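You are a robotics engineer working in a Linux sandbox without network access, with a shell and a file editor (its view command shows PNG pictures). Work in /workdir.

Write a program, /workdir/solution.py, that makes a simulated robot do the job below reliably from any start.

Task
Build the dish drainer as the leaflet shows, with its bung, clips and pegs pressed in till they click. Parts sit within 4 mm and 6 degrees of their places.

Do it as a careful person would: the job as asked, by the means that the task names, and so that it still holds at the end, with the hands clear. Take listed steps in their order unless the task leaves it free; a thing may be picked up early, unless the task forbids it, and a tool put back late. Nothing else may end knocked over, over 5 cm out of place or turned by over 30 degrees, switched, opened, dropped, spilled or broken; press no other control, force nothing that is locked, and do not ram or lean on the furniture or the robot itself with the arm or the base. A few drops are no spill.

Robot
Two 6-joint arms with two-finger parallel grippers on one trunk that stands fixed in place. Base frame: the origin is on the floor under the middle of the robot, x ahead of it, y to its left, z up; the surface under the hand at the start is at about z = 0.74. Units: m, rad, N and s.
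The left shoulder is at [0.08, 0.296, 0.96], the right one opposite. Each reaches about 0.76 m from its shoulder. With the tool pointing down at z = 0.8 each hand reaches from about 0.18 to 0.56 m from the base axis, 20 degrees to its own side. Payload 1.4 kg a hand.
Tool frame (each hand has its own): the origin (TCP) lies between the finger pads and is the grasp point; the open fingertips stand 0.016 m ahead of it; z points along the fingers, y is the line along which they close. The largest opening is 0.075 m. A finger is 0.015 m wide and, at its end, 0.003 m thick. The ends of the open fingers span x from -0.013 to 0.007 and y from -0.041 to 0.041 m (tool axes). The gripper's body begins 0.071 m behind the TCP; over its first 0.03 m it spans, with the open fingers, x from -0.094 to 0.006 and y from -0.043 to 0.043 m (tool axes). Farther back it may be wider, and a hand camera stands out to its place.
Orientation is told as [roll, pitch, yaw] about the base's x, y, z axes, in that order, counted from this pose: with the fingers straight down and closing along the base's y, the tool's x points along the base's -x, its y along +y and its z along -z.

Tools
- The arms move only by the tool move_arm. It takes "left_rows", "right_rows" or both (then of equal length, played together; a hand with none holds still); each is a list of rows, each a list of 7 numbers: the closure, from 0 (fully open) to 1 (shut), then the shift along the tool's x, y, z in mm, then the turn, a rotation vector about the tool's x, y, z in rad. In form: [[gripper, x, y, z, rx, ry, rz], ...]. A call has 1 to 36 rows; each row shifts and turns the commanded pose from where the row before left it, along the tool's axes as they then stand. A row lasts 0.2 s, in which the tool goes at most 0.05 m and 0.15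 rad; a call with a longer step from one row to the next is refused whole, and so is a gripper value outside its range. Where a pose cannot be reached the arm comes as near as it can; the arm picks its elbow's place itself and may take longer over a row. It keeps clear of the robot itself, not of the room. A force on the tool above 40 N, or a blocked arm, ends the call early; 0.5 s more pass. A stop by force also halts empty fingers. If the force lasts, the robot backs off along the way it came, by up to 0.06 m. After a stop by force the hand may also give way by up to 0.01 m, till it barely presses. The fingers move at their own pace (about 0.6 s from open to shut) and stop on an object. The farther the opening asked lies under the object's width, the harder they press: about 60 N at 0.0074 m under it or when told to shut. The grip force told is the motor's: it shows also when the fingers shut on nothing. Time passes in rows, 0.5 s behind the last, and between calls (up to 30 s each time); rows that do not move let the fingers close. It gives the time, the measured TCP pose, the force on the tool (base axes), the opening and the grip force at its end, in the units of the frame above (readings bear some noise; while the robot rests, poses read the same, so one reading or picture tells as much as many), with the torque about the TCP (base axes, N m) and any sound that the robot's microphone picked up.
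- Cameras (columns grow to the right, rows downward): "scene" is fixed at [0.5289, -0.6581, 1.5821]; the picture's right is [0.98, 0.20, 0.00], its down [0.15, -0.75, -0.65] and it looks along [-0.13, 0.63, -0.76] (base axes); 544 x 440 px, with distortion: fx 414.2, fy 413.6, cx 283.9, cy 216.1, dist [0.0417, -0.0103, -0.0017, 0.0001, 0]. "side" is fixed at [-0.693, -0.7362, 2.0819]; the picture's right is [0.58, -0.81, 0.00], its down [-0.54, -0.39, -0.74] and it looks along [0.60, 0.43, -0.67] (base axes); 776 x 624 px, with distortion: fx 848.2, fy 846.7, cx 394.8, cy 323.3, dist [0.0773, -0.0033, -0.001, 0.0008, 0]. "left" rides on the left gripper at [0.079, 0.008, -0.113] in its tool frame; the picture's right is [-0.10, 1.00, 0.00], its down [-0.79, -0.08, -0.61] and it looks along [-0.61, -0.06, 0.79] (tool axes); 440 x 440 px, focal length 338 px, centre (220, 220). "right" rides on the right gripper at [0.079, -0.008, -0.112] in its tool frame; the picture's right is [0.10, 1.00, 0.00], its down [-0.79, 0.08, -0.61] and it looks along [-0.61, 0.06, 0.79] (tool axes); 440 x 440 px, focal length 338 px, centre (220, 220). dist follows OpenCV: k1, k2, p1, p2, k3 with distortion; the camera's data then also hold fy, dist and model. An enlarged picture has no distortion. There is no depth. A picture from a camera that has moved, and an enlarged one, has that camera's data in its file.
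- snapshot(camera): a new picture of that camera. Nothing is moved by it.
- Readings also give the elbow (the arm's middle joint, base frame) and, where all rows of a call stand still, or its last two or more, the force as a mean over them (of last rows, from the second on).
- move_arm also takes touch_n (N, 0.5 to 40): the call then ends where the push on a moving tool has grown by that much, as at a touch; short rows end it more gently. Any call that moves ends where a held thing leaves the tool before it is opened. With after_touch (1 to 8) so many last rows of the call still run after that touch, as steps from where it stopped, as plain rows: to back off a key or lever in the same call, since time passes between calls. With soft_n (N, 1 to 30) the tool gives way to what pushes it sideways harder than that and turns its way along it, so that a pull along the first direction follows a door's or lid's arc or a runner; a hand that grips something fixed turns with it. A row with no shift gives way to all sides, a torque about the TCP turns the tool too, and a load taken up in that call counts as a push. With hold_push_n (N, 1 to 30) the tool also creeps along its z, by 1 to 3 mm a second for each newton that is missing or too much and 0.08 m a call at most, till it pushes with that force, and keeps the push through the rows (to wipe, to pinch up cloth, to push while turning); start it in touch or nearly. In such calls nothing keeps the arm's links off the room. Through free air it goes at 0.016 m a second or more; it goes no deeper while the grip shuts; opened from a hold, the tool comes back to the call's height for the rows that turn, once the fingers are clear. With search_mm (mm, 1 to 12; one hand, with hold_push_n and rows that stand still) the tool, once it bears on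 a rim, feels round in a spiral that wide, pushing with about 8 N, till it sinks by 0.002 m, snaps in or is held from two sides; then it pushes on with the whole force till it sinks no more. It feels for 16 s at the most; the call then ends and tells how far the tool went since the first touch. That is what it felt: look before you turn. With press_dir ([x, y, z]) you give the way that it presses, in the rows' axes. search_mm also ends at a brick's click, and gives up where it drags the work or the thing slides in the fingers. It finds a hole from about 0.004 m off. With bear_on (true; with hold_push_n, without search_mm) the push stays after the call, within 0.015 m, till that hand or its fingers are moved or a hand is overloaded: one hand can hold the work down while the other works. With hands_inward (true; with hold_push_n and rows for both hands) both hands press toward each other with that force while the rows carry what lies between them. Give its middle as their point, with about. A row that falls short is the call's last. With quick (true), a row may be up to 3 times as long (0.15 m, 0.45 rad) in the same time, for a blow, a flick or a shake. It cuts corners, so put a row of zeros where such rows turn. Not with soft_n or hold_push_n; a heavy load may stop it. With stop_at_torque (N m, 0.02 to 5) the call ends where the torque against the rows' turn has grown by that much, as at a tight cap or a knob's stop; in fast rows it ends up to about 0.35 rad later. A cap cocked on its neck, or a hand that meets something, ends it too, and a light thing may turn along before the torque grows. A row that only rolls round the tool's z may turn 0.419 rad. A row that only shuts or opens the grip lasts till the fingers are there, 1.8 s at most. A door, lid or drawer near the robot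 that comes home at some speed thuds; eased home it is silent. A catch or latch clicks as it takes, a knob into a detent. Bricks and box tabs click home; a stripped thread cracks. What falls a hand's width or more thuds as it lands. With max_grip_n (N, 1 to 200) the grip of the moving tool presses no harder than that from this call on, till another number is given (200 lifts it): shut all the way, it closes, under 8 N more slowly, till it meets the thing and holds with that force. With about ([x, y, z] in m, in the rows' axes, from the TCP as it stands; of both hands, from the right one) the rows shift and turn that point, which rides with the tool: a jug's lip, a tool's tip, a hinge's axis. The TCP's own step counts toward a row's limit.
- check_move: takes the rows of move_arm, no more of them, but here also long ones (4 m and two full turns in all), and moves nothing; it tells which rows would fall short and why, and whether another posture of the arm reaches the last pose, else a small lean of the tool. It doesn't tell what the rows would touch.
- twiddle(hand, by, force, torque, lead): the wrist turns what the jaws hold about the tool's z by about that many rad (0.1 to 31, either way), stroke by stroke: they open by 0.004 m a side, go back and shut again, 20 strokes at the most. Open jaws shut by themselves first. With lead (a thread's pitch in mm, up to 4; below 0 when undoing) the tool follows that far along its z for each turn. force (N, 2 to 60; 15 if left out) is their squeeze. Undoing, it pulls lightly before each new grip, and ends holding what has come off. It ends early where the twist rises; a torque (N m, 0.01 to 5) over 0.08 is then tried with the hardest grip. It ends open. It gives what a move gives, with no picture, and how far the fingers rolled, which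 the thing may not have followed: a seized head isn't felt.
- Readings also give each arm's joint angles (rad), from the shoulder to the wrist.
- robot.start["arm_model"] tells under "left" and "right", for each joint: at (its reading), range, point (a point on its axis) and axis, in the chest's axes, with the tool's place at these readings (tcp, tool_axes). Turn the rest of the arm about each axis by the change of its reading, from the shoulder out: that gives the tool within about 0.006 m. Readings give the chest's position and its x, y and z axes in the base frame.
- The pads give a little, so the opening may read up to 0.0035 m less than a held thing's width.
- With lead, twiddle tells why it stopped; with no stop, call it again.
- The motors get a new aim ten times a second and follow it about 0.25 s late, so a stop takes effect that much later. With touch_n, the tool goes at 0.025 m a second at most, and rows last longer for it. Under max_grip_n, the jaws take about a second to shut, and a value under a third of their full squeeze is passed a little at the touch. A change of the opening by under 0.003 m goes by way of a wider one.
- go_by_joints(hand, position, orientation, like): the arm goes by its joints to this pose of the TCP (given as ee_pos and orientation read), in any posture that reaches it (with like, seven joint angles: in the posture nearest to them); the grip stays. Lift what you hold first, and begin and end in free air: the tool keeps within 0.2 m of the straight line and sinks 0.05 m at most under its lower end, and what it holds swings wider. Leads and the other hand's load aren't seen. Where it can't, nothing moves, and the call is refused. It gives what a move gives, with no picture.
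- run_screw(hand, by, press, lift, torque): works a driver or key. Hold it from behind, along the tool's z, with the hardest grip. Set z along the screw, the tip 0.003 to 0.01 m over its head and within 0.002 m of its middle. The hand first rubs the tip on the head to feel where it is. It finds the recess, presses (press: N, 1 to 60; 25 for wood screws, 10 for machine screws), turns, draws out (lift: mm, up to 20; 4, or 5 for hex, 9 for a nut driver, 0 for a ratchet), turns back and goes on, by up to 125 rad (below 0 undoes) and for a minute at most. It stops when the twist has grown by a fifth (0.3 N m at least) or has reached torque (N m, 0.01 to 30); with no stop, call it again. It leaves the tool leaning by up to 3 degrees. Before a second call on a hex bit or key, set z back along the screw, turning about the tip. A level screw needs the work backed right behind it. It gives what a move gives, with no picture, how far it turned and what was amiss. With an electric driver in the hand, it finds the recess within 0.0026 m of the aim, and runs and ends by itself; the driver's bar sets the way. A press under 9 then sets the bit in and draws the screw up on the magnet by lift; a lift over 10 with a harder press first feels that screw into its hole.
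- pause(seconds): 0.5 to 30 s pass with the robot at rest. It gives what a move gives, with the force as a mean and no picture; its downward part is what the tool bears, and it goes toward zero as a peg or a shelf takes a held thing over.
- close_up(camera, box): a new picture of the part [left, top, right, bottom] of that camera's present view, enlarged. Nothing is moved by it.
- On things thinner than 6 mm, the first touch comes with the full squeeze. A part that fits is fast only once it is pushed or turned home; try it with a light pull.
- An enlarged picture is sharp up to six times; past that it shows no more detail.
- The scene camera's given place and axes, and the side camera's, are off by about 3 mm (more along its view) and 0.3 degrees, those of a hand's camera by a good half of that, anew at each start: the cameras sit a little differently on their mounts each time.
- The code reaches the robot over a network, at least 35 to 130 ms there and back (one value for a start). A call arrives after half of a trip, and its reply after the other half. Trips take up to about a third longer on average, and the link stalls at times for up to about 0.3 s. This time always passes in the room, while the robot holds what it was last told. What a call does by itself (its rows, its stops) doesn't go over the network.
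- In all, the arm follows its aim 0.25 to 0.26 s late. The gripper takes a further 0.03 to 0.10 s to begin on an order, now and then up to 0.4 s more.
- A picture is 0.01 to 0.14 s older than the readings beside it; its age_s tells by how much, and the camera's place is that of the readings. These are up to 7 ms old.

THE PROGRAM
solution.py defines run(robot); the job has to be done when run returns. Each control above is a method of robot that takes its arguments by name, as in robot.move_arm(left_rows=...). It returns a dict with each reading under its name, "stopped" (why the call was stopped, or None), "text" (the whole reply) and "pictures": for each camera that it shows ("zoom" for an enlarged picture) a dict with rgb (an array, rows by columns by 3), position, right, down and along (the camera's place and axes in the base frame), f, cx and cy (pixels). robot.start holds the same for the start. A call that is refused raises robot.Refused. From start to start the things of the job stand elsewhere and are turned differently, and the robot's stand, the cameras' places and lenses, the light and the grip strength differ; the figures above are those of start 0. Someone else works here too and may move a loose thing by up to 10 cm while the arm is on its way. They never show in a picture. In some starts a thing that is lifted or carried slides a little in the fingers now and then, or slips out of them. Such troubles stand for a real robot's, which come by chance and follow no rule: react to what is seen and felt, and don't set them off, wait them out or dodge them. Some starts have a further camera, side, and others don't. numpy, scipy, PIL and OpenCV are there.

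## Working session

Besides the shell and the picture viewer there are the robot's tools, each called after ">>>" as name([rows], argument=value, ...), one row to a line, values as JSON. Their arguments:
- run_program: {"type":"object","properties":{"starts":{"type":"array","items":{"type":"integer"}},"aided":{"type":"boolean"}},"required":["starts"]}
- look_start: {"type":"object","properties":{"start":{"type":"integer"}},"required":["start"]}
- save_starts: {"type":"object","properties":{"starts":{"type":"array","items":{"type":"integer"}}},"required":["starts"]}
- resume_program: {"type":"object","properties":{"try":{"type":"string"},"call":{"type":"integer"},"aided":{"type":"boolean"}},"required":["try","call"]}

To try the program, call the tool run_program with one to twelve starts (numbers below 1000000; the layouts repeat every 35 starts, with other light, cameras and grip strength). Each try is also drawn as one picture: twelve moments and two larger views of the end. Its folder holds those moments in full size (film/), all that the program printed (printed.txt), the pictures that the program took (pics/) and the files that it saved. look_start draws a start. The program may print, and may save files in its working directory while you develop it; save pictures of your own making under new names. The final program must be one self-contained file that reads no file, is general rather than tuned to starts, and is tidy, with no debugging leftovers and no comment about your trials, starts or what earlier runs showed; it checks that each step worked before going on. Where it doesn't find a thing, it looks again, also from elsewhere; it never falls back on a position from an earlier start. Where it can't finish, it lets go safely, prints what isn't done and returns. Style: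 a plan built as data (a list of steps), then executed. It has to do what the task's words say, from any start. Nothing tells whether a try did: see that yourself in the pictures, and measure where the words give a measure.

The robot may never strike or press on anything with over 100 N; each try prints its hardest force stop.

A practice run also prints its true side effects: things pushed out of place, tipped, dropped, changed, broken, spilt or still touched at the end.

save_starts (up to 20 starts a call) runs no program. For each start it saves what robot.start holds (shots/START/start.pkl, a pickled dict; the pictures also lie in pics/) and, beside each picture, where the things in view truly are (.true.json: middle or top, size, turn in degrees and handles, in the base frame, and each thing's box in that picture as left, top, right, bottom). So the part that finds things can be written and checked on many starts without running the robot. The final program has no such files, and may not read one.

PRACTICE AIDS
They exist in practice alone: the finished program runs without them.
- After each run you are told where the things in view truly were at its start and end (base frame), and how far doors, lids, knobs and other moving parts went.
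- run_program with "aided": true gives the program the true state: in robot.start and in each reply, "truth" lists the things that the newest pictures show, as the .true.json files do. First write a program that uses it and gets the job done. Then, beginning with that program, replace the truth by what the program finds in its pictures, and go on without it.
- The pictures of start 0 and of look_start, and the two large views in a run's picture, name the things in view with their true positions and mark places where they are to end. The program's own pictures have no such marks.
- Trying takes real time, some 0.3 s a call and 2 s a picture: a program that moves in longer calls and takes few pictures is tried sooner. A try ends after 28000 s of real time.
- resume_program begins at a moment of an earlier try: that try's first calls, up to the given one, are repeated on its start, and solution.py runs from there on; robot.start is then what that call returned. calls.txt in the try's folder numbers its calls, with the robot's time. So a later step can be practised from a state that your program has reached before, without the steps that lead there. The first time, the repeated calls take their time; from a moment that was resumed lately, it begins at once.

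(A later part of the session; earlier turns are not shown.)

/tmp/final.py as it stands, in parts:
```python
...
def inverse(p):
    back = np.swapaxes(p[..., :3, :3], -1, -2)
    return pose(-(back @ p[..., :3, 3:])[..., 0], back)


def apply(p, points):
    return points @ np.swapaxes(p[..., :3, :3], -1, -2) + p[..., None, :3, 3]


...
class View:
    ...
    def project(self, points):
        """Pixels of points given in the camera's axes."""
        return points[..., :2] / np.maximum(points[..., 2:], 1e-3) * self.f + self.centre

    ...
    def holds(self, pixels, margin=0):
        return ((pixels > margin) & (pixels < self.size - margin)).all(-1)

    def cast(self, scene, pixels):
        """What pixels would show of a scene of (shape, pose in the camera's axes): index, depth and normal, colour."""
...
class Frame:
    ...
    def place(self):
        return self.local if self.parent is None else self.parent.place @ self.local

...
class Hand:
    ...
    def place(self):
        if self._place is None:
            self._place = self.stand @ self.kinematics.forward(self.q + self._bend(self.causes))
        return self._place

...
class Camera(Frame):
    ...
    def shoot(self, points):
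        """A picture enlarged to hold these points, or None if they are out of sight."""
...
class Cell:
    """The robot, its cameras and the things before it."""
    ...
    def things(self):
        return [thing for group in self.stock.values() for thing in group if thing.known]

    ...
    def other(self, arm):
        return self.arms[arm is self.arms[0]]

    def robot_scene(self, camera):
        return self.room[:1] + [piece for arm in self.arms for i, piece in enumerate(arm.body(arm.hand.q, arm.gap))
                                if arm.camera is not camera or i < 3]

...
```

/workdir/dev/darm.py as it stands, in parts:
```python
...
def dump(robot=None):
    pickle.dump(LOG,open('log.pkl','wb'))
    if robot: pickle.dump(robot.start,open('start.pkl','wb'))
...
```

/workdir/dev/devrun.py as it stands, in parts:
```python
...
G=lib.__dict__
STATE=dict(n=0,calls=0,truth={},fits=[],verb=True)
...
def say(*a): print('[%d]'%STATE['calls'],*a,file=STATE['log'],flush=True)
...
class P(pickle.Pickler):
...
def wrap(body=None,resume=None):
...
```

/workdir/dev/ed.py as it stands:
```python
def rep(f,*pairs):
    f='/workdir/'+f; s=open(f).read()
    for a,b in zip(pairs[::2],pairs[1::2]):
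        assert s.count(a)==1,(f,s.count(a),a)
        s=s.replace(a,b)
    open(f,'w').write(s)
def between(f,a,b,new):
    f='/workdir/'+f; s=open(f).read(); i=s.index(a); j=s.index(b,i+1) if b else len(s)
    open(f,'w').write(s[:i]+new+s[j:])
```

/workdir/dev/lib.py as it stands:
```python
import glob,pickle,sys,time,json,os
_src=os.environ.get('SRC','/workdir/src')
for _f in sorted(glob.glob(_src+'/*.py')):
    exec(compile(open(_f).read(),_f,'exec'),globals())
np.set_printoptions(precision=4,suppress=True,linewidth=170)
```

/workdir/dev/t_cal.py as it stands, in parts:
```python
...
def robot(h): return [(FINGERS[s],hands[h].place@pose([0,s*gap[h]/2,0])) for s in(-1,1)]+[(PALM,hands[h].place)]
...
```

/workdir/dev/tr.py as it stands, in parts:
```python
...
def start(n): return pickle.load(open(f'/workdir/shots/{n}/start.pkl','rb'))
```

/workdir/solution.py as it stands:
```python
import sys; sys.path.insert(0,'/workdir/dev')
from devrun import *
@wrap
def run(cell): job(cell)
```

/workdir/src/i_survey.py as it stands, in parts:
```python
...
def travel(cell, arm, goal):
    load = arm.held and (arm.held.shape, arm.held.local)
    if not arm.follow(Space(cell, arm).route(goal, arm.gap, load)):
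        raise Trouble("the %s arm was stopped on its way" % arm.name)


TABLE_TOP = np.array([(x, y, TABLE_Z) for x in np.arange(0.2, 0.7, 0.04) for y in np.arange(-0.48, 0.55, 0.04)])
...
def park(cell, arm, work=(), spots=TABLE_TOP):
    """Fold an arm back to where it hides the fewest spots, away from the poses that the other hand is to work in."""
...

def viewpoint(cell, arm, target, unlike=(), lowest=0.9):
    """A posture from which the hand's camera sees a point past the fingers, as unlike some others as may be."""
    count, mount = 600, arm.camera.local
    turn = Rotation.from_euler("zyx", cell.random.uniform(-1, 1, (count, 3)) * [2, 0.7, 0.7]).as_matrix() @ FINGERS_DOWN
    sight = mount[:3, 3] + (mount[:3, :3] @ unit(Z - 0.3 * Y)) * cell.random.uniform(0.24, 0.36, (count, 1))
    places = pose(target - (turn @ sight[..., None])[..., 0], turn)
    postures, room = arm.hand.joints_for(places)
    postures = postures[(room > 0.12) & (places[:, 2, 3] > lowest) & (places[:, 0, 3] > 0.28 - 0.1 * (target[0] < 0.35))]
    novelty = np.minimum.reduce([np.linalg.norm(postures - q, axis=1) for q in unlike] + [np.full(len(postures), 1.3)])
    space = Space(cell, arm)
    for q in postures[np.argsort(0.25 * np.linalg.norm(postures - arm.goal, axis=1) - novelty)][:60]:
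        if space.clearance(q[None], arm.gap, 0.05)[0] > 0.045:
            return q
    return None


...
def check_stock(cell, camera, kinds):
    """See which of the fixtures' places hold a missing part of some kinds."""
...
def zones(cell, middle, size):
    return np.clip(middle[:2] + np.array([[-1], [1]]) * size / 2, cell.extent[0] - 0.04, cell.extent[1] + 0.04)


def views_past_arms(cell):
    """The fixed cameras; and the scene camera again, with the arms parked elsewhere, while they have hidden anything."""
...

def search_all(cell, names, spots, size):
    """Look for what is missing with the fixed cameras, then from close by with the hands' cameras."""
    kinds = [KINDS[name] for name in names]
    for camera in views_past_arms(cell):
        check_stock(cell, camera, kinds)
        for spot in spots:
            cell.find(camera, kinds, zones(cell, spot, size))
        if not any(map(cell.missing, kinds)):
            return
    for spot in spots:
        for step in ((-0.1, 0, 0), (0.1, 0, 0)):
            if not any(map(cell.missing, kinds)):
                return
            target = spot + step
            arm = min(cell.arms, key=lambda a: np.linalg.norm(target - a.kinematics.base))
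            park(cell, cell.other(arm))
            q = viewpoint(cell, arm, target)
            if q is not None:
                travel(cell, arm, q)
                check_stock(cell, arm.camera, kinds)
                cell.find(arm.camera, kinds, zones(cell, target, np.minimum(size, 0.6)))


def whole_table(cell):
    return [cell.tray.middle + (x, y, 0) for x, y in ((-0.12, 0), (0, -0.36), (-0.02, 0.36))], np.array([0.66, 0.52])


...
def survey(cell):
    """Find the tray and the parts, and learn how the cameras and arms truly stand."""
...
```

```bash
cd /workdir && sed -n 1,125p src/f_arm.py; cat dev/tr.py; cat dev/ed.py; cat runs/035_start14/printed.txt | head -3; ls runs/035_start14 | grep -v ck
```

```text
# ---------------------------------------------------------------- cameras and arms

class Trouble(Exception):
    """A step has not gone as planned."""


class Link:
    """Calls the robot, and keeps track of what its microphone tells about the catches."""

    def __init__(self, robot):
        self.robot, self.start = robot, robot.start
        self.clicked, self.catches, self.popped_at = False, 0, None  # the last catch; how many hold; the hands when one gave

    def __call__(self, control, **arguments):
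        try:
            reply = getattr(self.robot, control)(**arguments)
        except self.robot.Refused as refusal:
            raise Trouble("%s was refused: %s" % (control, refusal)) from None
        for sound in re.findall("snap|click|pop", reply["text"].partition("heard:")[2]):
            self.clicked = sound != "pop"
            self.catches += 1 if self.clicked else -1
            self.popped_at = self.popped_at if self.clicked else np.array([reply[name + "_ee_pos"] for name in HANDS])
        return reply


class Camera(Frame):
    FINEST = 3.5 / MM  # pixels to the metre; the shapes are not known any finer

    def __init__(self, robot, name, belief, hand=None, tool=np.eye(4)):
        self.robot, self.name, self.lens = robot, name, View.of(robot.start["pictures"][name])
        doubt = spread(np.array([2, 2, 3]), 0.2) if hand else spread(np.array([3, 3, 5]), 0.3)
        super().__init__(belief, hand, inverse(tool) @ self.lens.place, doubt)

    def shoot(self, points):
        """A picture enlarged to hold these points, or None if they are out of sight."""
        lens, own = self.lens, apply(inverse(self.place), points)
        own = own[own[:, 2] > 0.02]
        if not len(own):
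            return None
        spots = lens.project(own)
        low, high = np.maximum(spots.min(0) - 6, 0), np.minimum(spots.max(0) + 6, lens.size)
        if (high - low).min() < 8:
            return None
        share = min(1, max(*((high - low) / lens.size), 1 / 6, lens.f / np.median(own[:, 2]) / self.FINEST))
        if share > 0.9:
            picture = self.robot("snapshot", camera=self.name)["pictures"][self.name]
        else:
            corner = np.clip((low + high - share * lens.size) / 2, 0, (1 - share) * lens.size)
            part = np.r_[corner, corner + share * lens.size].astype(int).tolist()
            picture = self.robot("close_up", camera=self.name, box=part)["pictures"]["zoom"]
        view = View.of(picture)
        view.place = self.place
        return view


class Arm:
    """Moves one arm. Postures are motor angles; the aim runs ahead of them by the joints' friction."""

    OPEN = 0.075
    TRAIL = np.array([0.25, 0.45, 0.3, 0.3, 0.17, 0.27]) * DEG
    RUN_UP = 1.0 * DEG
    GIVE = 1 / np.array([80, 80, 80, 10, 10, 10])  # rad per N m

    def __init__(self, robot, name, belief):
        self.robot, self.name, self.side = robot, name, 1 if name == "left" else -1
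        self.kinematics = kinematics = Kinematics(robot.start["arm_model"][name], pose(robot.start["chest position"]))
        self.reply, self.closure, self.held, self.grip = robot.start, 0.0, None, None
        self.aim, self.dropped = self.reading, False
        self.goal = kinematics.solve(self.aim)
        self.way, self.trail, self.bias = np.zeros(6), self.TRAIL.copy(), np.zeros(6)
        self.hand = Hand(belief, kinematics, self.goal)
        self.camera = Camera(robot, name, belief, self.hand, self.aim)
        shoulder, elbow, knuckle, wrist = kinematics.skeleton(kinematics.links(kinematics.zero)) / MM
        bump = elbow + 50 * unit(np.cross(knuckle - elbow, kinematics.axes[2]))
        motor = wrist + 75 * kinematics.axes[4] * np.sign(kinematics.axes[4] @ (wrist - shoulder))
        self.limbs = [(link, Shape([bar(*ends, "robot") for ends in bars], 15)) for link, bars in (
            (1, [(shoulder, elbow, 45)]), (2, [(elbow, knuckle, 42), (bump, knuckle, 45)]),
            (3, [(knuckle, wrist, 45), (wrist, motor, 38)]))]

    @property
    def reading(self):
        turn = Rotation.from_euler("xyz", self.reply[self.name + "_orientation"]).as_matrix()
        return pose(self.reply[self.name + "_ee_pos"], turn @ FINGERS_DOWN)

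    @property
    def gap(self):
        return self.reply[self.name + "_finger_gap"]

    @property
    def empty(self):
        """Whether the fingers have shut on less than the part that they are believed to hold."""
        return self.gap < min(self.grip.width - 4.5 * MM, 3 * MM) or self.dropped

    @property
    def force(self):
        return np.array(self.reply.get(self.name + "_mean force", self.reply[self.name + "_force"]))

    @staticmethod
    def gripper(tool, gap):
        return [(FINGERS[side], tool @ pose(Y * side * gap / 2)) for side in (-1, 1)] + [(PALM, tool), (HAND_CAMERA, tool)]

    def body(self, q, gap):
        """Shapes and true poses at one posture or several: fingers, palm, camera, upper arm, forearm, wrist."""
        links = [self.hand.stand @ link for link in self.kinematics.links(self.hand.true_joints(q))]
        return self.gripper(links[-1] @ self.kinematics.tool, gap) + [(shape, links[i]) for i, shape in self.limbs]

    def leeway(self, postures, gap, within):
        """How near the gripper comes to the robot's own body as the robot reckons it, from the motors' angles."""
        links = self.kinematics.links(postures)
        tools = links[-1] @ self.kinematics.tool
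        if tools[:, 0, 3].min() > 0.36:
            return np.full(len(postures), within)
        points = np.vstack([apply(place, shape.skin[::int(0.02 / shape.grain)]) for shape, place in self.gripper(np.eye(4), gap)])
        pairs = (BEAM, tools, 0), (POSTS, tools, 0), (self.limbs[0][1], inverse(links[1]) @ tools, 5 * MM)
        return np.min([shape.distance(apply(places, points).reshape(-1, 3), within + spare).reshape(len(tools), -1).min(1) - spare
                       for shape, places, spare in pairs], 0)

    def play(self, aims, kept, **options):
        """Send the arm through these aims. Gives False if it was stopped on the way."""
        for first in range(0, len(aims), 36):
            part = [self.aim, *aims[first:first + 36]]
            rows = [[self.closure, *(d[:3] / MM), *d[3:]] for d in map(difference, part, part[1:])]
            self.reply = self.robot("move_arm", **{self.name + "_rows": np.round(rows, 7).tolist()}, **options)
            self.hand.moved(self.kinematics.solve(self.reading), kept)
from lib import *
from models import draw,save,seen,flat
KS={'rack side':(SIDE,90,60),'rack rod':(ROD,90,0),'cutlery pot':(POT,90,42.5),'pot divider':(DIVIDER,90,50),'drain bung':(BUNG,0,12),'long clip':(LONG_CLIP,90,9),'handle clip':(HANDLE_CLIP,90,25)}
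def truth(n):
    out=[]
    for f in glob.glob(f'/workdir/shots/{n}/pics/*.true.json'):
        for t in json.load(open(f))['things']:
            if any(o[0]==t['name'] and np.linalg.norm(o[3]-t['centre'])<.002 for o in out): continue
            s,dy,dz=KS[t['name']]
            out.append((t['name'],s,flat(*(np.array(t['centre'])-Z*dz*MM),t['yaw']+dy),np.array(t['centre'])))
    return out
def start(n): return pickle.load(open(f'/workdir/shots/{n}/start.pkl','rb'))
def rep(f,*pairs):
    f='/workdir/'+f; s=open(f).read()
    for a,b in zip(pairs[::2],pairs[1::2]):
        assert s.count(a)==1,(f,s.count(a),a)
        s=s.replace(a,b)
    open(f,'w').write(s)
def between(f,a,b,new):
    f='/workdir/'+f; s=open(f).read(); i=s.index(a); j=s.index(b,i+1) if b else len(s)
    open(f,'w').write(s[:i]+new+s[j:])
calls.txt
cell.pkl
film
film.png
fits.pkl
log.txt
pics
printed.txt
solution.py
v
```

```bash
cd /workdir/dev && python - <<'E'
from ed import *
between('src/i_survey.py','def search_all(','def whole_table','''def in_sight(cell, camera, place, robot, spots):
    """Which spots a camera at this pose sees past the robot and the things."""
    back, lens = inverse(place), camera.lens
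    own = apply(back, spots)
    pixels = lens.project(own)
    depth = lens.cast([(shape, back @ at) for shape, at in robot + [(t.shape, t.place) for t in cell.things]], pixels)[1]
    return lens.holds(pixels, 20) & (depth > own[:, 2]) & (own[:, 2] < (9 if camera in cell.cameras else 0.55))


def sweep(cell, kinds, areas):
    """Look over some zones from close by with the hands' cameras, each time where they have been seen least."""
    spots = TABLE_TOP + Z * 0.015
    wanted = np.any([((spots[:, :2] > low) & (spots[:, :2] < high)).all(1) for low, high in areas], 0) * 1.0
    for camera in cell.cameras:
        wanted[in_sight(cell, camera, camera.place, cell.robot_scene(camera), spots)] *= 0.6
    for _ in range(10):
        options = []
        for target in cell.random.choice(spots, 14, p=wanted / wanted.sum()) if any(map(cell.missing, kinds)) and wanted.any() else ():
            arm = min(cell.arms, key=lambda a: np.linalg.norm(target - a.kinematics.base))
            q = viewpoint(cell, arm, target, farthest=0.44)
            if q is not None:
                body = arm.body(q, arm.gap)[:3]
                shown = in_sight(cell, arm.camera, body[2][1] @ arm.camera.local, body, spots)
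                options.append((wanted @ shown, arm, q, shown))
        gain, arm, q, shown = max(options, key=lambda option: option[0], default=[0] * 4)
        say('sweep gain %.1f of %.1f'%(gain,wanted.sum()))  #D
        if gain < 2:
            return
        wanted[shown] *= 0.25
        with suppress(Trouble):
            park(cell, cell.other(arm))
            travel(cell, arm, q)
            check_stock(cell, arm.camera, kinds)
            cell.find(arm.camera, kinds, np.array([spots[shown].min(0) - 0.05, spots[shown].max(0) + 0.05])[:, :2])


def search_all(cell, names, spots, size):
    """Look for what is missing with the fixed cameras, then with those of the hands."""
    kinds, areas = [KINDS[name] for name in names], [zones(cell, spot, size) for spot in spots]
    for camera in views_past_arms(cell):
        check_stock(cell, camera, kinds)
        for area in areas:
            cell.find(camera, kinds, area)
        if not any(map(cell.missing, kinds)):
            return
    sweep(cell, kinds, areas)


''')
rep('src/i_survey.py','unlike=(), lowest=0.9):','unlike=(), lowest=0.9, farthest=0.36):','uniform(0.24, 0.36, (count, 1))','uniform(farthest - 0.12, farthest, (count, 1))')
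E
cat > collect.py <<'E'
import sys; sys.path.insert(0,'/workdir/dev')
from devrun import *
def body(cell):
    T={}
    def note():
        t=STATE['truth']; t=t.get('things',[]) if isinstance(t,dict) else t
        for x in t: T[x['name'],tuple(np.round(x['centre'],2))]=x
    STATE['truth']=cell.robot.start.get('truth'); note()
    keep=G['search_all']
    def first(cell,names,*a):
        if 'bung' not in names: return keep(cell,names,*a)
        G['search_all']=keep
        for c in cell.cameras: check_stock(cell,c,KINDS.values())
        k=[0]
        def find(self,camera,kinds,zone):
            corners = np.array([(x, y, self.table.place[2, 3] + z) for x in zone[:, 0] for y in zone[:, 1] for z in (0, 0.08)])
            view=camera.shoot(corners); note()
            if view:
                view.image=view.image.astype('uint8'); k[0]+=1; P(open('d%02d.pkl'%k[0],'wb')).dump((cell,camera,view,zone))
        _f=Cell.find; Cell.find=find
        keep(cell,names,*a); Cell.find=_f
    G['search_all']=first
    survey(cell); pickle.dump(list(T.values()),open('truth.pkl','wb'))
run=wrap(body)
E
cp collect.py ../solution.py; cd ..
```

```text
(no output)
```

>>> run_program(starts=[14,25,40,42,44,46,52,54,57,61,64,66], aided=true)

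```text
start 14: the program ran to its end; ended at 153 s after 100 calls; force stops 0; side effects: none; picture: runs/037_start14/film.png
truly, at the start (base frame, m): rack side middle [0.481, -0.258, 0.808], turned -92.0 degrees; rack side middle [0.478, -0.323, 0.808], turned -92.0 degrees; rack rod middle [0.4, 0.32, 0.761], turned -83.0 degrees; rack rod middle [0.44, 0.325, 0.761], turned -83.0 degrees; rack rod middle [0.48, 0.33, 0.761], turned -83.0 degrees; rack rod middle [0.518, 0.334, 0.761], turned -83.0 degrees; rack rod middle [0.559, 0.339, 0.761], turned -83.0 degrees; rack rod middle [0.599, 0.344, 0.761], turned -83.0 degrees; rack rod middle [0.727, 0.356, 0.75], turned 165.0 degrees; cutlery pot middle [0.491, -0.489, 0.782], turned -32.0 degrees; pot divider middle [0.316, -0.377, 0.798], turned -92.0 degrees; drain bung middle [0.361, -0.181, 0.752], turned 127.0 degrees; long clip middle [0.307, 0.198, 0.749], turned 179.0 degrees; handle clip middle [0.305, 0.069, 0.765], turned -34.0 degrees; long clip middle [0.28, -0.161, 0.749], turned -28.0 degrees; handle clip middle [0.369, -0.109, 0.765], turned -180.0 degrees
truly, at the end (base frame, m): rack side middle [0.481, -0.258, 0.808], turned -92.0 degrees; rack side middle [0.478, -0.323, 0.808], turned -92.0 degrees; rack rod middle [0.4, 0.32, 0.761], turned -83.0 degrees; rack rod middle [0.44, 0.325, 0.761], turned -83.0 degrees; rack rod middle [0.48, 0.33, 0.761], turned -83.0 degrees; rack rod middle [0.518, 0.334, 0.761], turned -83.0 degrees; rack rod middle [0.559, 0.339, 0.761], turned -83.0 degrees; rack rod middle [0.599, 0.344, 0.761], turned -83.0 degrees; rack rod middle [0.727, 0.356, 0.75], turned 165.0 degrees; cutlery pot middle [0.491, -0.489, 0.782],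 turned -32.0 degrees; pot divider middle [0.316, -0.377, 0.798], turned -92.0 degrees; drain bung middle [0.361, -0.181, 0.752], turned 127.0 degrees; long clip middle [0.307, 0.198, 0.749], turned 179.0 degrees; handle clip middle [0.305, 0.069, 0.765], turned -34.0 degrees; long clip middle [0.28, -0.161, 0.749], turned -28.0 degrees; handle clip middle [0.369, -0.109, 0.765], turned -180.0 degrees

start 25: the program ran to its end; ended at 133 s after 86 calls; force stops 0; side effects: none; picture: runs/037_start25/film.png
truly, at the start (base frame, m): rack side middle [0.408, -0.218, 0.808], turned -101.0 degrees; rack side middle [0.396, -0.282, 0.808], turned -101.0 degrees; rack rod middle [0.295, 0.414, 0.761], turned -91.0 degrees; rack rod middle [0.335, 0.413, 0.761], turned -91.0 degrees; rack rod middle [0.375, 0.412, 0.761], turned -91.0 degrees; rack rod middle [0.413, 0.411, 0.761], turned -91.0 degrees; rack rod middle [0.455, 0.41, 0.761], turned -91.0 degrees; rack rod middle [0.495, 0.409, 0.761], turned -91.0 degrees; rack rod middle [0.628, 0.432, 0.75], turned 45.0 degrees; cutlery pot middle [0.222, -0.036, 0.782], turned 85.0 degrees; pot divider middle [0.227, -0.31, 0.798], turned -101.0 degrees; drain bung middle [0.233, -0.114, 0.752], turned -157.0 degrees; long clip middle [0.219, 0.193, 0.749], turned -3.0 degrees; handle clip middle [0.273, 0.203, 0.765], turned -11.0 degrees; long clip middle [0.176, 0.16, 0.749], turned -10.0 degrees; handle clip middle [0.236, 0.062, 0.765], turned 35.0 degrees
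truly, at the end (base frame, m): rack side middle [0.408, -0.218, 0.808], turned -101.0 degrees; rack side middle [0.396, -0.282, 0.808], turned -101.0 degrees; rack rod middle [0.295, 0.414, 0.761], turned -91.0 degrees; rack rod middle [0.335, 0.413, 0.761], turned -91.0 degrees; rack rod middle [0.375, 0.412, 0.761], turned -91.0 degrees; rack rod middle [0.413, 0.411, 0.761], turned -91.0 degrees; rack rod middle [0.455, 0.41, 0.761], turned -91.0 degrees; rack rod middle [0.495, 0.409, 0.761], turned -91.0 degrees; rack rod middle [0.628, 0.432, 0.75], turned 45.0 degrees; cutlery pot middle [0.222, -0.036, 0.782], turned 85.0 degrees; pot divider middle [0.227, -0.31, 0.798], turned -101.0 degrees; drain bung middle [0.233, -0.114, 0.752], turned -157.0 degrees; long clip middle [0.219, 0.193, 0.749], turned -3.0 degrees; handle clip middle [0.273, 0.203, 0.765], turned -11.0 degrees; long clip middle [0.176, 0.16, 0.749], turned -10.0 degrees; handle clip middle [0.236, 0.062, 0.765], turned 35.0 degrees

start 40: the program ran to its end; ended at 152 s after 92 calls; force stops 0; side effects: none; picture: runs/037_start40/film.png
truly, at the start (base frame, m): rack side middle [0.475, -0.194, 0.808], turned -89.0 degrees; rack side middle [0.477, -0.259, 0.808], turned -89.0 degrees; rack rod middle [0.33, 0.357, 0.761], turned -82.0 degrees; rack rod middle [0.257, 0.429, 0.746], turned 87.0 degrees; rack rod middle [0.409, 0.368, 0.761], turned -82.0 degrees; rack rod middle [0.448, 0.373, 0.761], turned -82.0 degrees; rack rod middle [0.489, 0.379, 0.761], turned -82.0 degrees; rack rod middle [0.528, 0.384, 0.761], turned -82.0 degrees; rack rod middle [0.682, 0.396, 0.746], turned -58.0 degrees; cutlery pot middle [0.379, -0.441, 0.782], turned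 -95.0 degrees; pot divider middle [0.318, -0.324, 0.798], turned -89.0 degrees; drain bung middle [0.338, -0.026, 0.752], turned -51.0 degrees; long clip middle [0.263, 0.198, 0.749], turned 8.0 degrees; handle clip middle [0.325, -0.134, 0.765], turned 96.0 degrees; long clip middle [0.29, 0.056, 0.749], turned -7.0 degrees; handle clip middle [0.356, 0.073, 0.765], turned 21.0 degrees
truly, at the end (base frame, m): rack side middle [0.475, -0.194, 0.808], turned -89.0 degrees; rack side middle [0.477, -0.259, 0.808], turned -89.0 degrees; rack rod middle [0.33, 0.357, 0.761], turned -82.0 degrees; rack rod middle [0.257, 0.429, 0.746], turned 87.0 degrees; rack rod middle [0.409, 0.368, 0.761], turned -82.0 degrees; rack rod middle [0.448, 0.373, 0.761], turned -82.0 degrees; rack rod middle [0.489, 0.379, 0.761], turned -82.0 degrees; rack rod middle [0.528, 0.384, 0.761], turned -82.0 degrees; rack rod middle [0.682, 0.396, 0.746], turned -58.0 degrees; cutlery pot middle [0.379, -0.441, 0.782], turned -95.0 degrees; pot divider middle [0.318, -0.324, 0.798], turned -89.0 degrees; drain bung middle [0.338, -0.026, 0.752], turned -51.0 degrees; long clip middle [0.263, 0.198, 0.749], turned 8.0 degrees; handle clip middle [0.325, -0.134, 0.765], turned 96.0 degrees; long clip middle [0.29, 0.056, 0.749], turned -7.0 degrees; handle clip middle [0.356, 0.073, 0.765], turned 21.0 degrees

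start 42: the program ran to its end; ended at 133 s after 80 calls; force stops 0; side effects: none; picture: runs/037_start42/film.png
truly, at the start (base frame, m): rack side middle [0.506, -0.131, 0.808], turned -93.0 degrees; rack side middle [0.503, -0.196, 0.808], turned -93.0 degrees; rack rod middle [0.366, 0.5, 0.761], turned -95.0 degrees; rack rod middle [0.406, 0.496, 0.761], turned -95.0 degrees; rack rod middle [0.446, 0.493, 0.761], turned -95.0 degrees; rack rod middle [0.484, 0.489, 0.761], turned -95.0 degrees; rack rod middle [0.525, 0.485, 0.761], turned -95.0 degrees; rack rod middle [0.565, 0.482, 0.761], turned -95.0 degrees; rack rod middle [0.605, 0.478, 0.761], turned -95.0 degrees; cutlery pot middle [0.581, -0.327, 0.786], turned -96.0 degrees; pot divider middle [0.339, -0.247, 0.798], turned -93.0 degrees; drain bung middle [0.263, -0.09, 0.752], turned -90.0 degrees; long clip middle [0.3, 0.276, 0.749], turned -6.0 degrees; handle clip middle [0.358, 0.281, 0.765], turned -31.0 degrees; long clip middle [0.328, 0.12, 0.749], turned -43.0 degrees; handle clip middle [0.312, -0.034, 0.765], turned -16.0 degrees
truly, at the end (base frame, m): rack side middle [0.506, -0.131, 0.808], turned -93.0 degrees; rack side middle [0.503, -0.196, 0.808], turned -93.0 degrees; rack rod middle [0.366, 0.5, 0.761], turned -95.0 degrees; rack rod middle [0.406, 0.496, 0.761], turned -95.0 degrees; rack rod middle [0.446, 0.493, 0.761], turned -95.0 degrees; rack rod middle [0.484, 0.489, 0.761], turned -95.0 degrees; rack rod middle [0.525, 0.485, 0.761], turned -95.0 degrees; rack rod middle [0.565, 0.482, 0.761], turned -95.0 degrees; rack rod middle [0.605, 0.478, 0.761], turned -95.0 degrees; cutlery pot middle [0.581, -0.327, 0.786], turned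 -96.0 degrees; pot divider middle [0.339, -0.247, 0.798], turned -93.0 degrees; drain bung middle [0.263, -0.09, 0.752], turned -90.0 degrees; long clip middle [0.3, 0.276, 0.749], turned -6.0 degrees; handle clip middle [0.358, 0.281, 0.765], turned -31.0 degrees; long clip middle [0.328, 0.12, 0.749], turned -43.0 degrees; handle clip middle [0.312, -0.034, 0.765], turned -16.0 degrees

start 44: the program ran to its end; ended at 126 s after 86 calls; force stops 0; side effects: none; picture: runs/037_start44/film.png
truly, at the start (base frame, m): rack side middle [0.452, -0.149, 0.808], turned -91.0 degrees; rack side middle [0.45, -0.214, 0.808], turned -91.0 degrees; rack rod middle [0.35, 0.444, 0.761], turned -85.0 degrees; rack rod middle [0.39, 0.448, 0.761], turned -85.0 degrees; rack rod middle [0.43, 0.452, 0.761], turned -85.0 degrees; rack rod middle [0.468, 0.455, 0.761], turned -85.0 degrees; rack rod middle [0.242, 0.498, 0.746], turned 88.0 degrees; rack rod middle [0.549, 0.462, 0.761], turned -85.0 degrees; rack rod middle [0.637, 0.532, 0.75], turned -121.0 degrees; cutlery pot middle [0.522, -0.413, 0.782], turned -117.0 degrees; pot divider middle [0.289, -0.269, 0.798], turned -91.0 degrees; drain bung middle [0.26, 0.095, 0.752], turned 90.0 degrees; long clip middle [0.254, 0.197, 0.749], turned 0.0 degrees; handle clip middle [0.295, 0.305, 0.765], turned -3.0 degrees; long clip middle [0.265, 0.011, 0.749], turned 35.0 degrees; handle clip middle [0.311, 0.212, 0.765], turned -157.0 degrees
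truly, at the end (base frame, m): rack side middle [0.452, -0.149, 0.808], turned -91.0 degrees; rack side middle [0.45, -0.214, 0.808], turned -91.0 degrees; rack rod middle [0.35, 0.444, 0.761], turned -85.0 degrees; rack rod middle [0.39, 0.448, 0.761], turned -85.0 degrees; rack rod middle [0.43, 0.452, 0.761], turned -85.0 degrees; rack rod middle [0.468, 0.455, 0.761], turned -85.0 degrees; rack rod middle [0.242, 0.498, 0.746], turned 88.0 degrees; rack rod middle [0.549, 0.462, 0.761], turned -85.0 degrees; rack rod middle [0.637, 0.532, 0.75], turned -121.0 degrees; cutlery pot middle [0.522, -0.413, 0.782], turned -117.0 degrees; pot divider middle [0.289, -0.269, 0.798], turned -91.0 degrees; drain bung middle [0.26, 0.095, 0.752], turned 90.0 degrees; long clip middle [0.254, 0.197, 0.749], turned 0.0 degrees; handle clip middle [0.295, 0.305, 0.765], turned -3.0 degrees; long clip middle [0.265, 0.011, 0.749], turned 35.0 degrees; handle clip middle [0.311, 0.212, 0.765], turned -157.0 degrees

start 46: the program ran to its end; ended at 138 s after 85 calls; force stops 0; side effects: none; picture: runs/037_start46/film.png
truly, at the start (base frame, m): rack side middle [0.471, -0.117, 0.808], turned -90.0 degrees; rack side middle [0.471, -0.182, 0.808], turned -90.0 degrees; rack rod middle [0.339, 0.571, 0.746], turned 73.0 degrees; rack rod middle [0.425, 0.481, 0.761], turned -92.0 degrees; rack rod middle [0.465, 0.48, 0.761], turned -92.0 degrees; rack rod middle [0.504, 0.478, 0.761], turned -92.0 degrees; rack rod middle [0.545, 0.477, 0.761], turned -92.0 degrees; rack rod middle [0.585, 0.475, 0.761], turned -92.0 degrees; rack rod middle [0.692, 0.503, 0.75], turned 43.0 degrees; cutlery pot middle [0.553, -0.354, 0.782], turned -84.0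 degrees; pot divider middle [0.311, -0.241, 0.798], turned -90.0 degrees; drain bung middle [0.333, 0.049, 0.752], turned 114.0 degrees; long clip middle [0.34, 0.346, 0.749], turned -119.0 degrees; handle clip middle [0.356, 0.199, 0.765], turned -152.0 degrees; long clip middle [0.292, 0.175, 0.749], turned 4.0 degrees; handle clip middle [0.307, -0.055, 0.765], turned 97.0 degrees
truly, at the end (base frame, m): rack side middle [0.471, -0.117, 0.808], turned -90.0 degrees; rack side middle [0.471, -0.182, 0.808], turned -90.0 degrees; rack rod middle [0.339, 0.571, 0.746], turned 73.0 degrees; rack rod middle [0.425, 0.481, 0.761], turned -92.0 degrees; rack rod middle [0.465, 0.48, 0.761], turned -92.0 degrees; rack rod middle [0.504, 0.478, 0.761], turned -92.0 degrees; rack rod middle [0.545, 0.477, 0.761], turned -92.0 degrees; rack rod middle [0.585, 0.475, 0.761], turned -92.0 degrees; rack rod middle [0.692, 0.503, 0.75], turned 43.0 degrees; cutlery pot middle [0.553, -0.354, 0.782], turned -84.0 degrees; pot divider middle [0.311, -0.241, 0.798], turned -90.0 degrees; drain bung middle [0.333, 0.049, 0.752], turned 114.0 degrees; long clip middle [0.34, 0.346, 0.749], turned -119.0 degrees; handle clip middle [0.356, 0.199, 0.765], turned -152.0 degrees; long clip middle [0.292, 0.175, 0.749], turned 4.0 degrees; handle clip middle [0.307, -0.055, 0.765], turned 97.0 degrees

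start 52: the program ran to its end; ended at 143 s after 96 calls; force stops 0; side effects: none; picture: runs/037_start52/film.png
truly, at the start (base frame, m): rack side middle [0.383, -0.338, 0.808], turned -92.0 degrees; rack side middle [0.381, -0.403, 0.808], turned -92.0 degrees; rack rod middle [0.226, 0.265, 0.761], turned -90.0 degrees; rack rod middle [0.181, 0.312, 0.746], turned 90.0 degrees; rack rod middle [0.306, 0.265, 0.761], turned -90.0 degrees; rack rod middle [0.344, 0.265, 0.761], turned -90.0 degrees; rack rod middle [0.63, 0.337, 0.746], turned -63.0 degrees; rack rod middle [0.426, 0.265, 0.761], turned -90.0 degrees; rack rod middle [0.466, 0.265, 0.761], turned -90.0 degrees; cutlery pot middle [0.198, -0.129, 0.782], turned -7.0 degrees; pot divider middle [0.219, -0.458, 0.798], turned -92.0 degrees; drain bung middle [0.251, -0.241, 0.752], turned 167.0 degrees; long clip middle [0.193, 0.052, 0.749], turned 1.0 degrees; handle clip middle [0.243, 0.065, 0.765], turned -4.0 degrees; long clip middle [0.226, -0.047, 0.749], turned -91.0 degrees; handle clip middle [0.264, -0.13, 0.765], turned -13.0 degrees
truly, at the end (base frame, m): rack side middle [0.383, -0.338, 0.808], turned -92.0 degrees; rack side middle [0.381, -0.403, 0.808], turned -92.0 degrees; rack rod middle [0.226, 0.265, 0.761], turned -90.0 degrees; rack rod middle [0.181, 0.312, 0.746], turned 90.0 degrees; rack rod middle [0.306, 0.265, 0.761], turned -90.0 degrees; rack rod middle [0.344, 0.265, 0.761], turned -90.0 degrees; rack rod middle [0.63, 0.337, 0.746], turned -63.0 degrees; rack rod middle [0.426, 0.265, 0.761], turned -90.0 degrees; rack rod middle [0.466, 0.265, 0.761], turned -90.0 degrees; cutlery pot middle [0.198, -0.129, 0.782], turned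 -7.0 degrees; pot divider middle [0.219, -0.458, 0.798], turned -92.0 degrees; drain bung middle [0.251, -0.241, 0.752], turned 167.0 degrees; long clip middle [0.193, 0.052, 0.749], turned 1.0 degrees; handle clip middle [0.243, 0.065, 0.765], turned -4.0 degrees; long clip middle [0.226, -0.047, 0.749], turned -91.0 degrees; handle clip middle [0.264, -0.13, 0.765], turned -13.0 degrees

start 54: the program ran to its end; ended at 125 s after 83 calls; force stops 0; side effects: none; picture: runs/037_start54/film.png
truly, at the start (base frame, m): rack side middle [0.49, -0.165, 0.808], turned -90.0 degrees; rack side middle [0.49, -0.23, 0.808], turned -90.0 degrees; rack rod middle [0.303, 0.535, 0.75], turned -85.0 degrees; rack rod middle [0.373, 0.443, 0.761], turned -101.0 degrees; rack rod middle [0.412, 0.435, 0.761], turned -101.0 degrees; rack rod middle [0.45, 0.428, 0.761], turned -101.0 degrees; rack rod middle [0.491, 0.42, 0.761], turned -101.0 degrees; rack rod middle [0.53, 0.412, 0.761], turned -101.0 degrees; rack rod middle [0.706, 0.418, 0.746], turned -54.0 degrees; cutlery pot middle [0.382, -0.413, 0.782], turned -59.0 degrees; pot divider middle [0.33, -0.29, 0.798], turned -90.0 degrees; drain bung middle [0.328, 0.032, 0.752], turned -146.0 degrees; long clip middle [0.334, 0.122, 0.749], turned 64.0 degrees; handle clip middle [0.326, 0.217, 0.765], turned -15.0 degrees; long clip middle [0.304, -0.061, 0.749], turned 25.0 degrees; handle clip middle [0.375, 0.029, 0.765], turned -1.0 degrees
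truly, at the end (base frame, m): rack side middle [0.49, -0.165, 0.808], turned -90.0 degrees; rack side middle [0.49, -0.23, 0.808], turned -90.0 degrees; rack rod middle [0.303, 0.535, 0.75], turned -85.0 degrees; rack rod middle [0.373, 0.443, 0.761], turned -101.0 degrees; rack rod middle [0.412, 0.435, 0.761], turned -101.0 degrees; rack rod middle [0.45, 0.428, 0.761], turned -101.0 degrees; rack rod middle [0.491, 0.42, 0.761], turned -101.0 degrees; rack rod middle [0.53, 0.412, 0.761], turned -101.0 degrees; rack rod middle [0.706, 0.418, 0.746], turned -54.0 degrees; cutlery pot middle [0.382, -0.413, 0.782], turned -59.0 degrees; pot divider middle [0.33, -0.29, 0.798], turned -90.0 degrees; drain bung middle [0.328, 0.032, 0.752], turned -146.0 degrees; long clip middle [0.334, 0.122, 0.749], turned 64.0 degrees; handle clip middle [0.326, 0.217, 0.765], turned -15.0 degrees; long clip middle [0.304, -0.061, 0.749], turned 25.0 degrees; handle clip middle [0.375, 0.029, 0.765], turned -1.0 degrees

start 57: the program ran to its end; ended at 145 s after 93 calls; force stops 0; side effects: none; picture: runs/037_start57/film.png
truly, at the start (base frame, m): rack side middle [0.547, -0.193, 0.808], turned -86.0 degrees; rack side middle [0.552, -0.258, 0.808], turned -86.0 degrees; rack rod middle [0.348, 0.358, 0.761], turned -91.0 degrees; rack rod middle [0.388, 0.357, 0.761], turned -91.0 degrees; rack rod middle [0.428, 0.357, 0.761], turned -91.0 degrees; rack rod middle [0.466, 0.356, 0.761], turned -91.0 degrees; rack rod middle [0.508, 0.356, 0.761], turned -91.0 degrees; rack rod middle [0.548, 0.355, 0.761], turned -91.0 degrees; rack rod middle [0.758, 0.322, 0.746], turned 64.0 degrees; cutlery pot middle [0.35, -0.213, 0.79], turned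 24.0 degrees; pot divider middle [0.397, -0.329, 0.798], turned -86.0 degrees; drain bung middle [0.378, -0.11, 0.752], turned -168.0 degrees; long clip middle [0.337, 0.118, 0.749], turned -8.0 degrees; handle clip middle [0.421, 0.152, 0.765], turned -1.0 degrees; long clip middle [0.368, -0.01, 0.749], turned 0.0 degrees; handle clip middle [0.422, -0.009, 0.765], turned 21.0 degrees
truly, at the end (base frame, m): rack side middle [0.547, -0.193, 0.808], turned -86.0 degrees; rack side middle [0.552, -0.258, 0.808], turned -86.0 degrees; rack rod middle [0.348, 0.358, 0.761], turned -91.0 degrees; rack rod middle [0.388, 0.357, 0.761], turned -91.0 degrees; rack rod middle [0.428, 0.357, 0.761], turned -91.0 degrees; rack rod middle [0.466, 0.356, 0.761], turned -91.0 degrees; rack rod middle [0.508, 0.356, 0.761], turned -91.0 degrees; rack rod middle [0.548, 0.355, 0.761], turned -91.0 degrees; rack rod middle [0.758, 0.322, 0.746], turned 64.0 degrees; cutlery pot middle [0.35, -0.213, 0.79], turned 24.0 degrees; pot divider middle [0.397, -0.329, 0.798], turned -86.0 degrees; drain bung middle [0.378, -0.11, 0.752], turned -168.0 degrees; long clip middle [0.337, 0.118, 0.749], turned -8.0 degrees; handle clip middle [0.421, 0.152, 0.765], turned -1.0 degrees; long clip middle [0.368, -0.01, 0.749], turned 0.0 degrees; handle clip middle [0.422, -0.009, 0.765], turned 21.0 degrees

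start 61: the program ran to its end; ended at 135 s after 91 calls; force stops 0; side effects: none; picture: runs/037_start61/film.png
truly, at the start (base frame, m): rack side middle [0.461, -0.172, 0.808], turned -96.0 degrees; rack side middle [0.454, -0.237, 0.808], turned -96.0 degrees; rack rod middle [0.276, 0.415, 0.761], turned -90.0 degrees; rack rod middle [0.211, 0.393, 0.746], turned 93.0 degrees; rack rod middle [0.356, 0.415, 0.761], turned -90.0 degrees; rack rod middle [0.394, 0.415, 0.761], turned -90.0 degrees; rack rod middle [0.436, 0.415, 0.761], turned -90.0 degrees; rack rod middle [0.476, 0.415, 0.761], turned -90.0 degrees; rack rod middle [0.622, 0.504, 0.746], turned 66.0 degrees; cutlery pot middle [0.236, -0.18, 0.786], turned -6.0 degrees; pot divider middle [0.289, -0.279, 0.798], turned -96.0 degrees; drain bung middle [0.314, -0.043, 0.752], turned 16.0 degrees; long clip middle [0.257, 0.185, 0.749], turned 0.0 degrees; handle clip middle [0.296, 0.049, 0.765], turned 142.0 degrees; long clip middle [0.221, 0.179, 0.749], turned -2.0 degrees; handle clip middle [0.313, 0.227, 0.765], turned 149.0 degrees
truly, at the end (base frame, m): rack side middle [0.461, -0.172, 0.808], turned -96.0 degrees; rack side middle [0.454, -0.237, 0.808], turned -96.0 degrees; rack rod middle [0.276, 0.415, 0.761], turned -90.0 degrees; rack rod middle [0.211, 0.393, 0.746], turned 93.0 degrees; rack rod middle [0.356, 0.415, 0.761], turned -90.0 degrees; rack rod middle [0.394, 0.415, 0.761], turned -90.0 degrees; rack rod middle [0.436, 0.415, 0.761], turned -90.0 degrees; rack rod middle [0.476, 0.415, 0.761], turned -90.0 degrees; rack rod middle [0.622, 0.504, 0.746], turned 66.0 degrees; cutlery pot middle [0.236, -0.18, 0.786], turned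 -6.0 degrees; pot divider middle [0.289, -0.279, 0.798], turned -96.0 degrees; drain bung middle [0.314, -0.043, 0.752], turned 16.0 degrees; long clip middle [0.257, 0.185, 0.749], turned 0.0 degrees; handle clip middle [0.296, 0.049, 0.765], turned 142.0 degrees; long clip middle [0.221, 0.179, 0.749], turned -2.0 degrees; handle clip middle [0.313, 0.227, 0.765], turned 149.0 degrees

start 64: the program ran to its end; ended at 143 s after 85 calls; force stops 0; side effects: none; picture: runs/037_start64/film.png
truly, at the start (base frame, m): rack side middle [0.573, -0.154, 0.808], turned -90.0 degrees; rack side middle [0.573, -0.219, 0.808], turned -90.0 degrees; rack rod middle [0.256, 0.336, 0.746], turned -90.0 degrees; rack rod middle [0.364, 0.519, 0.761], turned -101.0 degrees; rack rod middle [0.403, 0.512, 0.761], turned -101.0 degrees; rack rod middle [0.441, 0.504, 0.761], turned -101.0 degrees; rack rod middle [0.482, 0.496, 0.761], turned -101.0 degrees; rack rod middle [0.521, 0.488, 0.761], turned -101.0 degrees; rack rod middle [0.664, 0.479, 0.746], turned 106.0 degrees; cutlery pot middle [0.433, -0.19, 0.79], turned -170.0 degrees; pot divider middle [0.412, -0.278, 0.798], turned -90.0 degrees; drain bung middle [0.364, 0.167, 0.752], turned 129.0 degrees; long clip middle [0.307, 0.235, 0.749], turned 0.0 degrees; handle clip middle [0.334, 0.087, 0.765], turned -43.0 degrees; long clip middle [0.31, -0.024, 0.749], turned -87.0 degrees; handle clip middle [0.36, 0.283, 0.765], turned -133.0 degrees
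truly, at the end (base frame, m): rack side middle [0.573, -0.154, 0.808], turned -90.0 degrees; rack side middle [0.573, -0.219, 0.808], turned -90.0 degrees; rack rod middle [0.256, 0.336, 0.746], turned -90.0 degrees; rack rod middle [0.364, 0.519, 0.761], turned -101.0 degrees; rack rod middle [0.403, 0.512, 0.761], turned -101.0 degrees; rack rod middle [0.441, 0.504, 0.761], turned -101.0 degrees; rack rod middle [0.482, 0.496, 0.761], turned -101.0 degrees; rack rod middle [0.521, 0.488, 0.761], turned -101.0 degrees; rack rod middle [0.664, 0.479, 0.746], turned 106.0 degrees; cutlery pot middle [0.433, -0.19, 0.79], turned -170.0 degrees; pot divider middle [0.412, -0.278, 0.798], turned -90.0 degrees; drain bung middle [0.364, 0.167, 0.752], turned 129.0 degrees; long clip middle [0.307, 0.235, 0.749], turned 0.0 degrees; handle clip middle [0.334, 0.087, 0.765], turned -43.0 degrees; long clip middle [0.31, -0.024, 0.749], turned -87.0 degrees; handle clip middle [0.36, 0.283, 0.765], turned -133.0 degrees

start 66: the program ran to its end; ended at 130 s after 83 calls; force stops 0; side effects: none; picture: runs/037_start66/film.png
truly, at the start (base frame, m): rack side middle [0.551, -0.14, 0.808], turned -89.0 degrees; rack side middle [0.552, -0.205, 0.808], turned -89.0 degrees; rack rod middle [0.265, 0.447, 0.746], turned -85.0 degrees; rack rod middle [0.365, 0.465, 0.761], turned -90.0 degrees; rack rod middle [0.405, 0.465, 0.761], turned -90.0 degrees; rack rod middle [0.444, 0.465, 0.761], turned -90.0 degrees; rack rod middle [0.683, 0.498, 0.746], turned -91.0 degrees; rack rod middle [0.525, 0.465, 0.761], turned -90.0 degrees; rack rod middle [0.565, 0.465, 0.761], turned -90.0 degrees; cutlery pot middle [0.352, -0.145, 0.79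], turned -169.0 degrees; pot divider middle [0.394, -0.269, 0.798], turned -89.0 degrees; drain bung middle [0.282, 0.045, 0.752], turned -95.0 degrees; long clip middle [0.312, 0.185, 0.749], turned 10.0 degrees; handle clip middle [0.355, 0.297, 0.765], turned -6.0 degrees; long clip middle [0.322, -0.035, 0.749], turned 135.0 degrees; handle clip middle [0.373, 0.124, 0.765], turned 5.0 degrees
truly, at the end (base frame, m): rack side middle [0.551, -0.14, 0.808], turned -89.0 degrees; rack side middle [0.552, -0.205, 0.808], turned -89.0 degrees; rack rod middle [0.265, 0.447, 0.746], turned -85.0 degrees; rack rod middle [0.365, 0.465, 0.761], turned -90.0 degrees; rack rod middle [0.405, 0.465, 0.761], turned -90.0 degrees; rack rod middle [0.444, 0.465, 0.761], turned -90.0 degrees; rack rod middle [0.683, 0.498, 0.746], turned -91.0 degrees; rack rod middle [0.525, 0.465, 0.761], turned -90.0 degrees; rack rod middle [0.565, 0.465, 0.761], turned -90.0 degrees; cutlery pot middle [0.352, -0.145, 0.79], turned -169.0 degrees; pot divider middle [0.394, -0.269, 0.798], turned -89.0 degrees; drain bung middle [0.282, 0.045, 0.752], turned -95.0 degrees; long clip middle [0.312, 0.185, 0.749], turned 10.0 degrees; handle clip middle [0.355, 0.297, 0.765], turned -6.0 degrees; long clip middle [0.322, -0.035, 0.749], turned 135.0 degrees; handle clip middle [0.373, 0.124, 0.765], turned 5.0 degrees
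```

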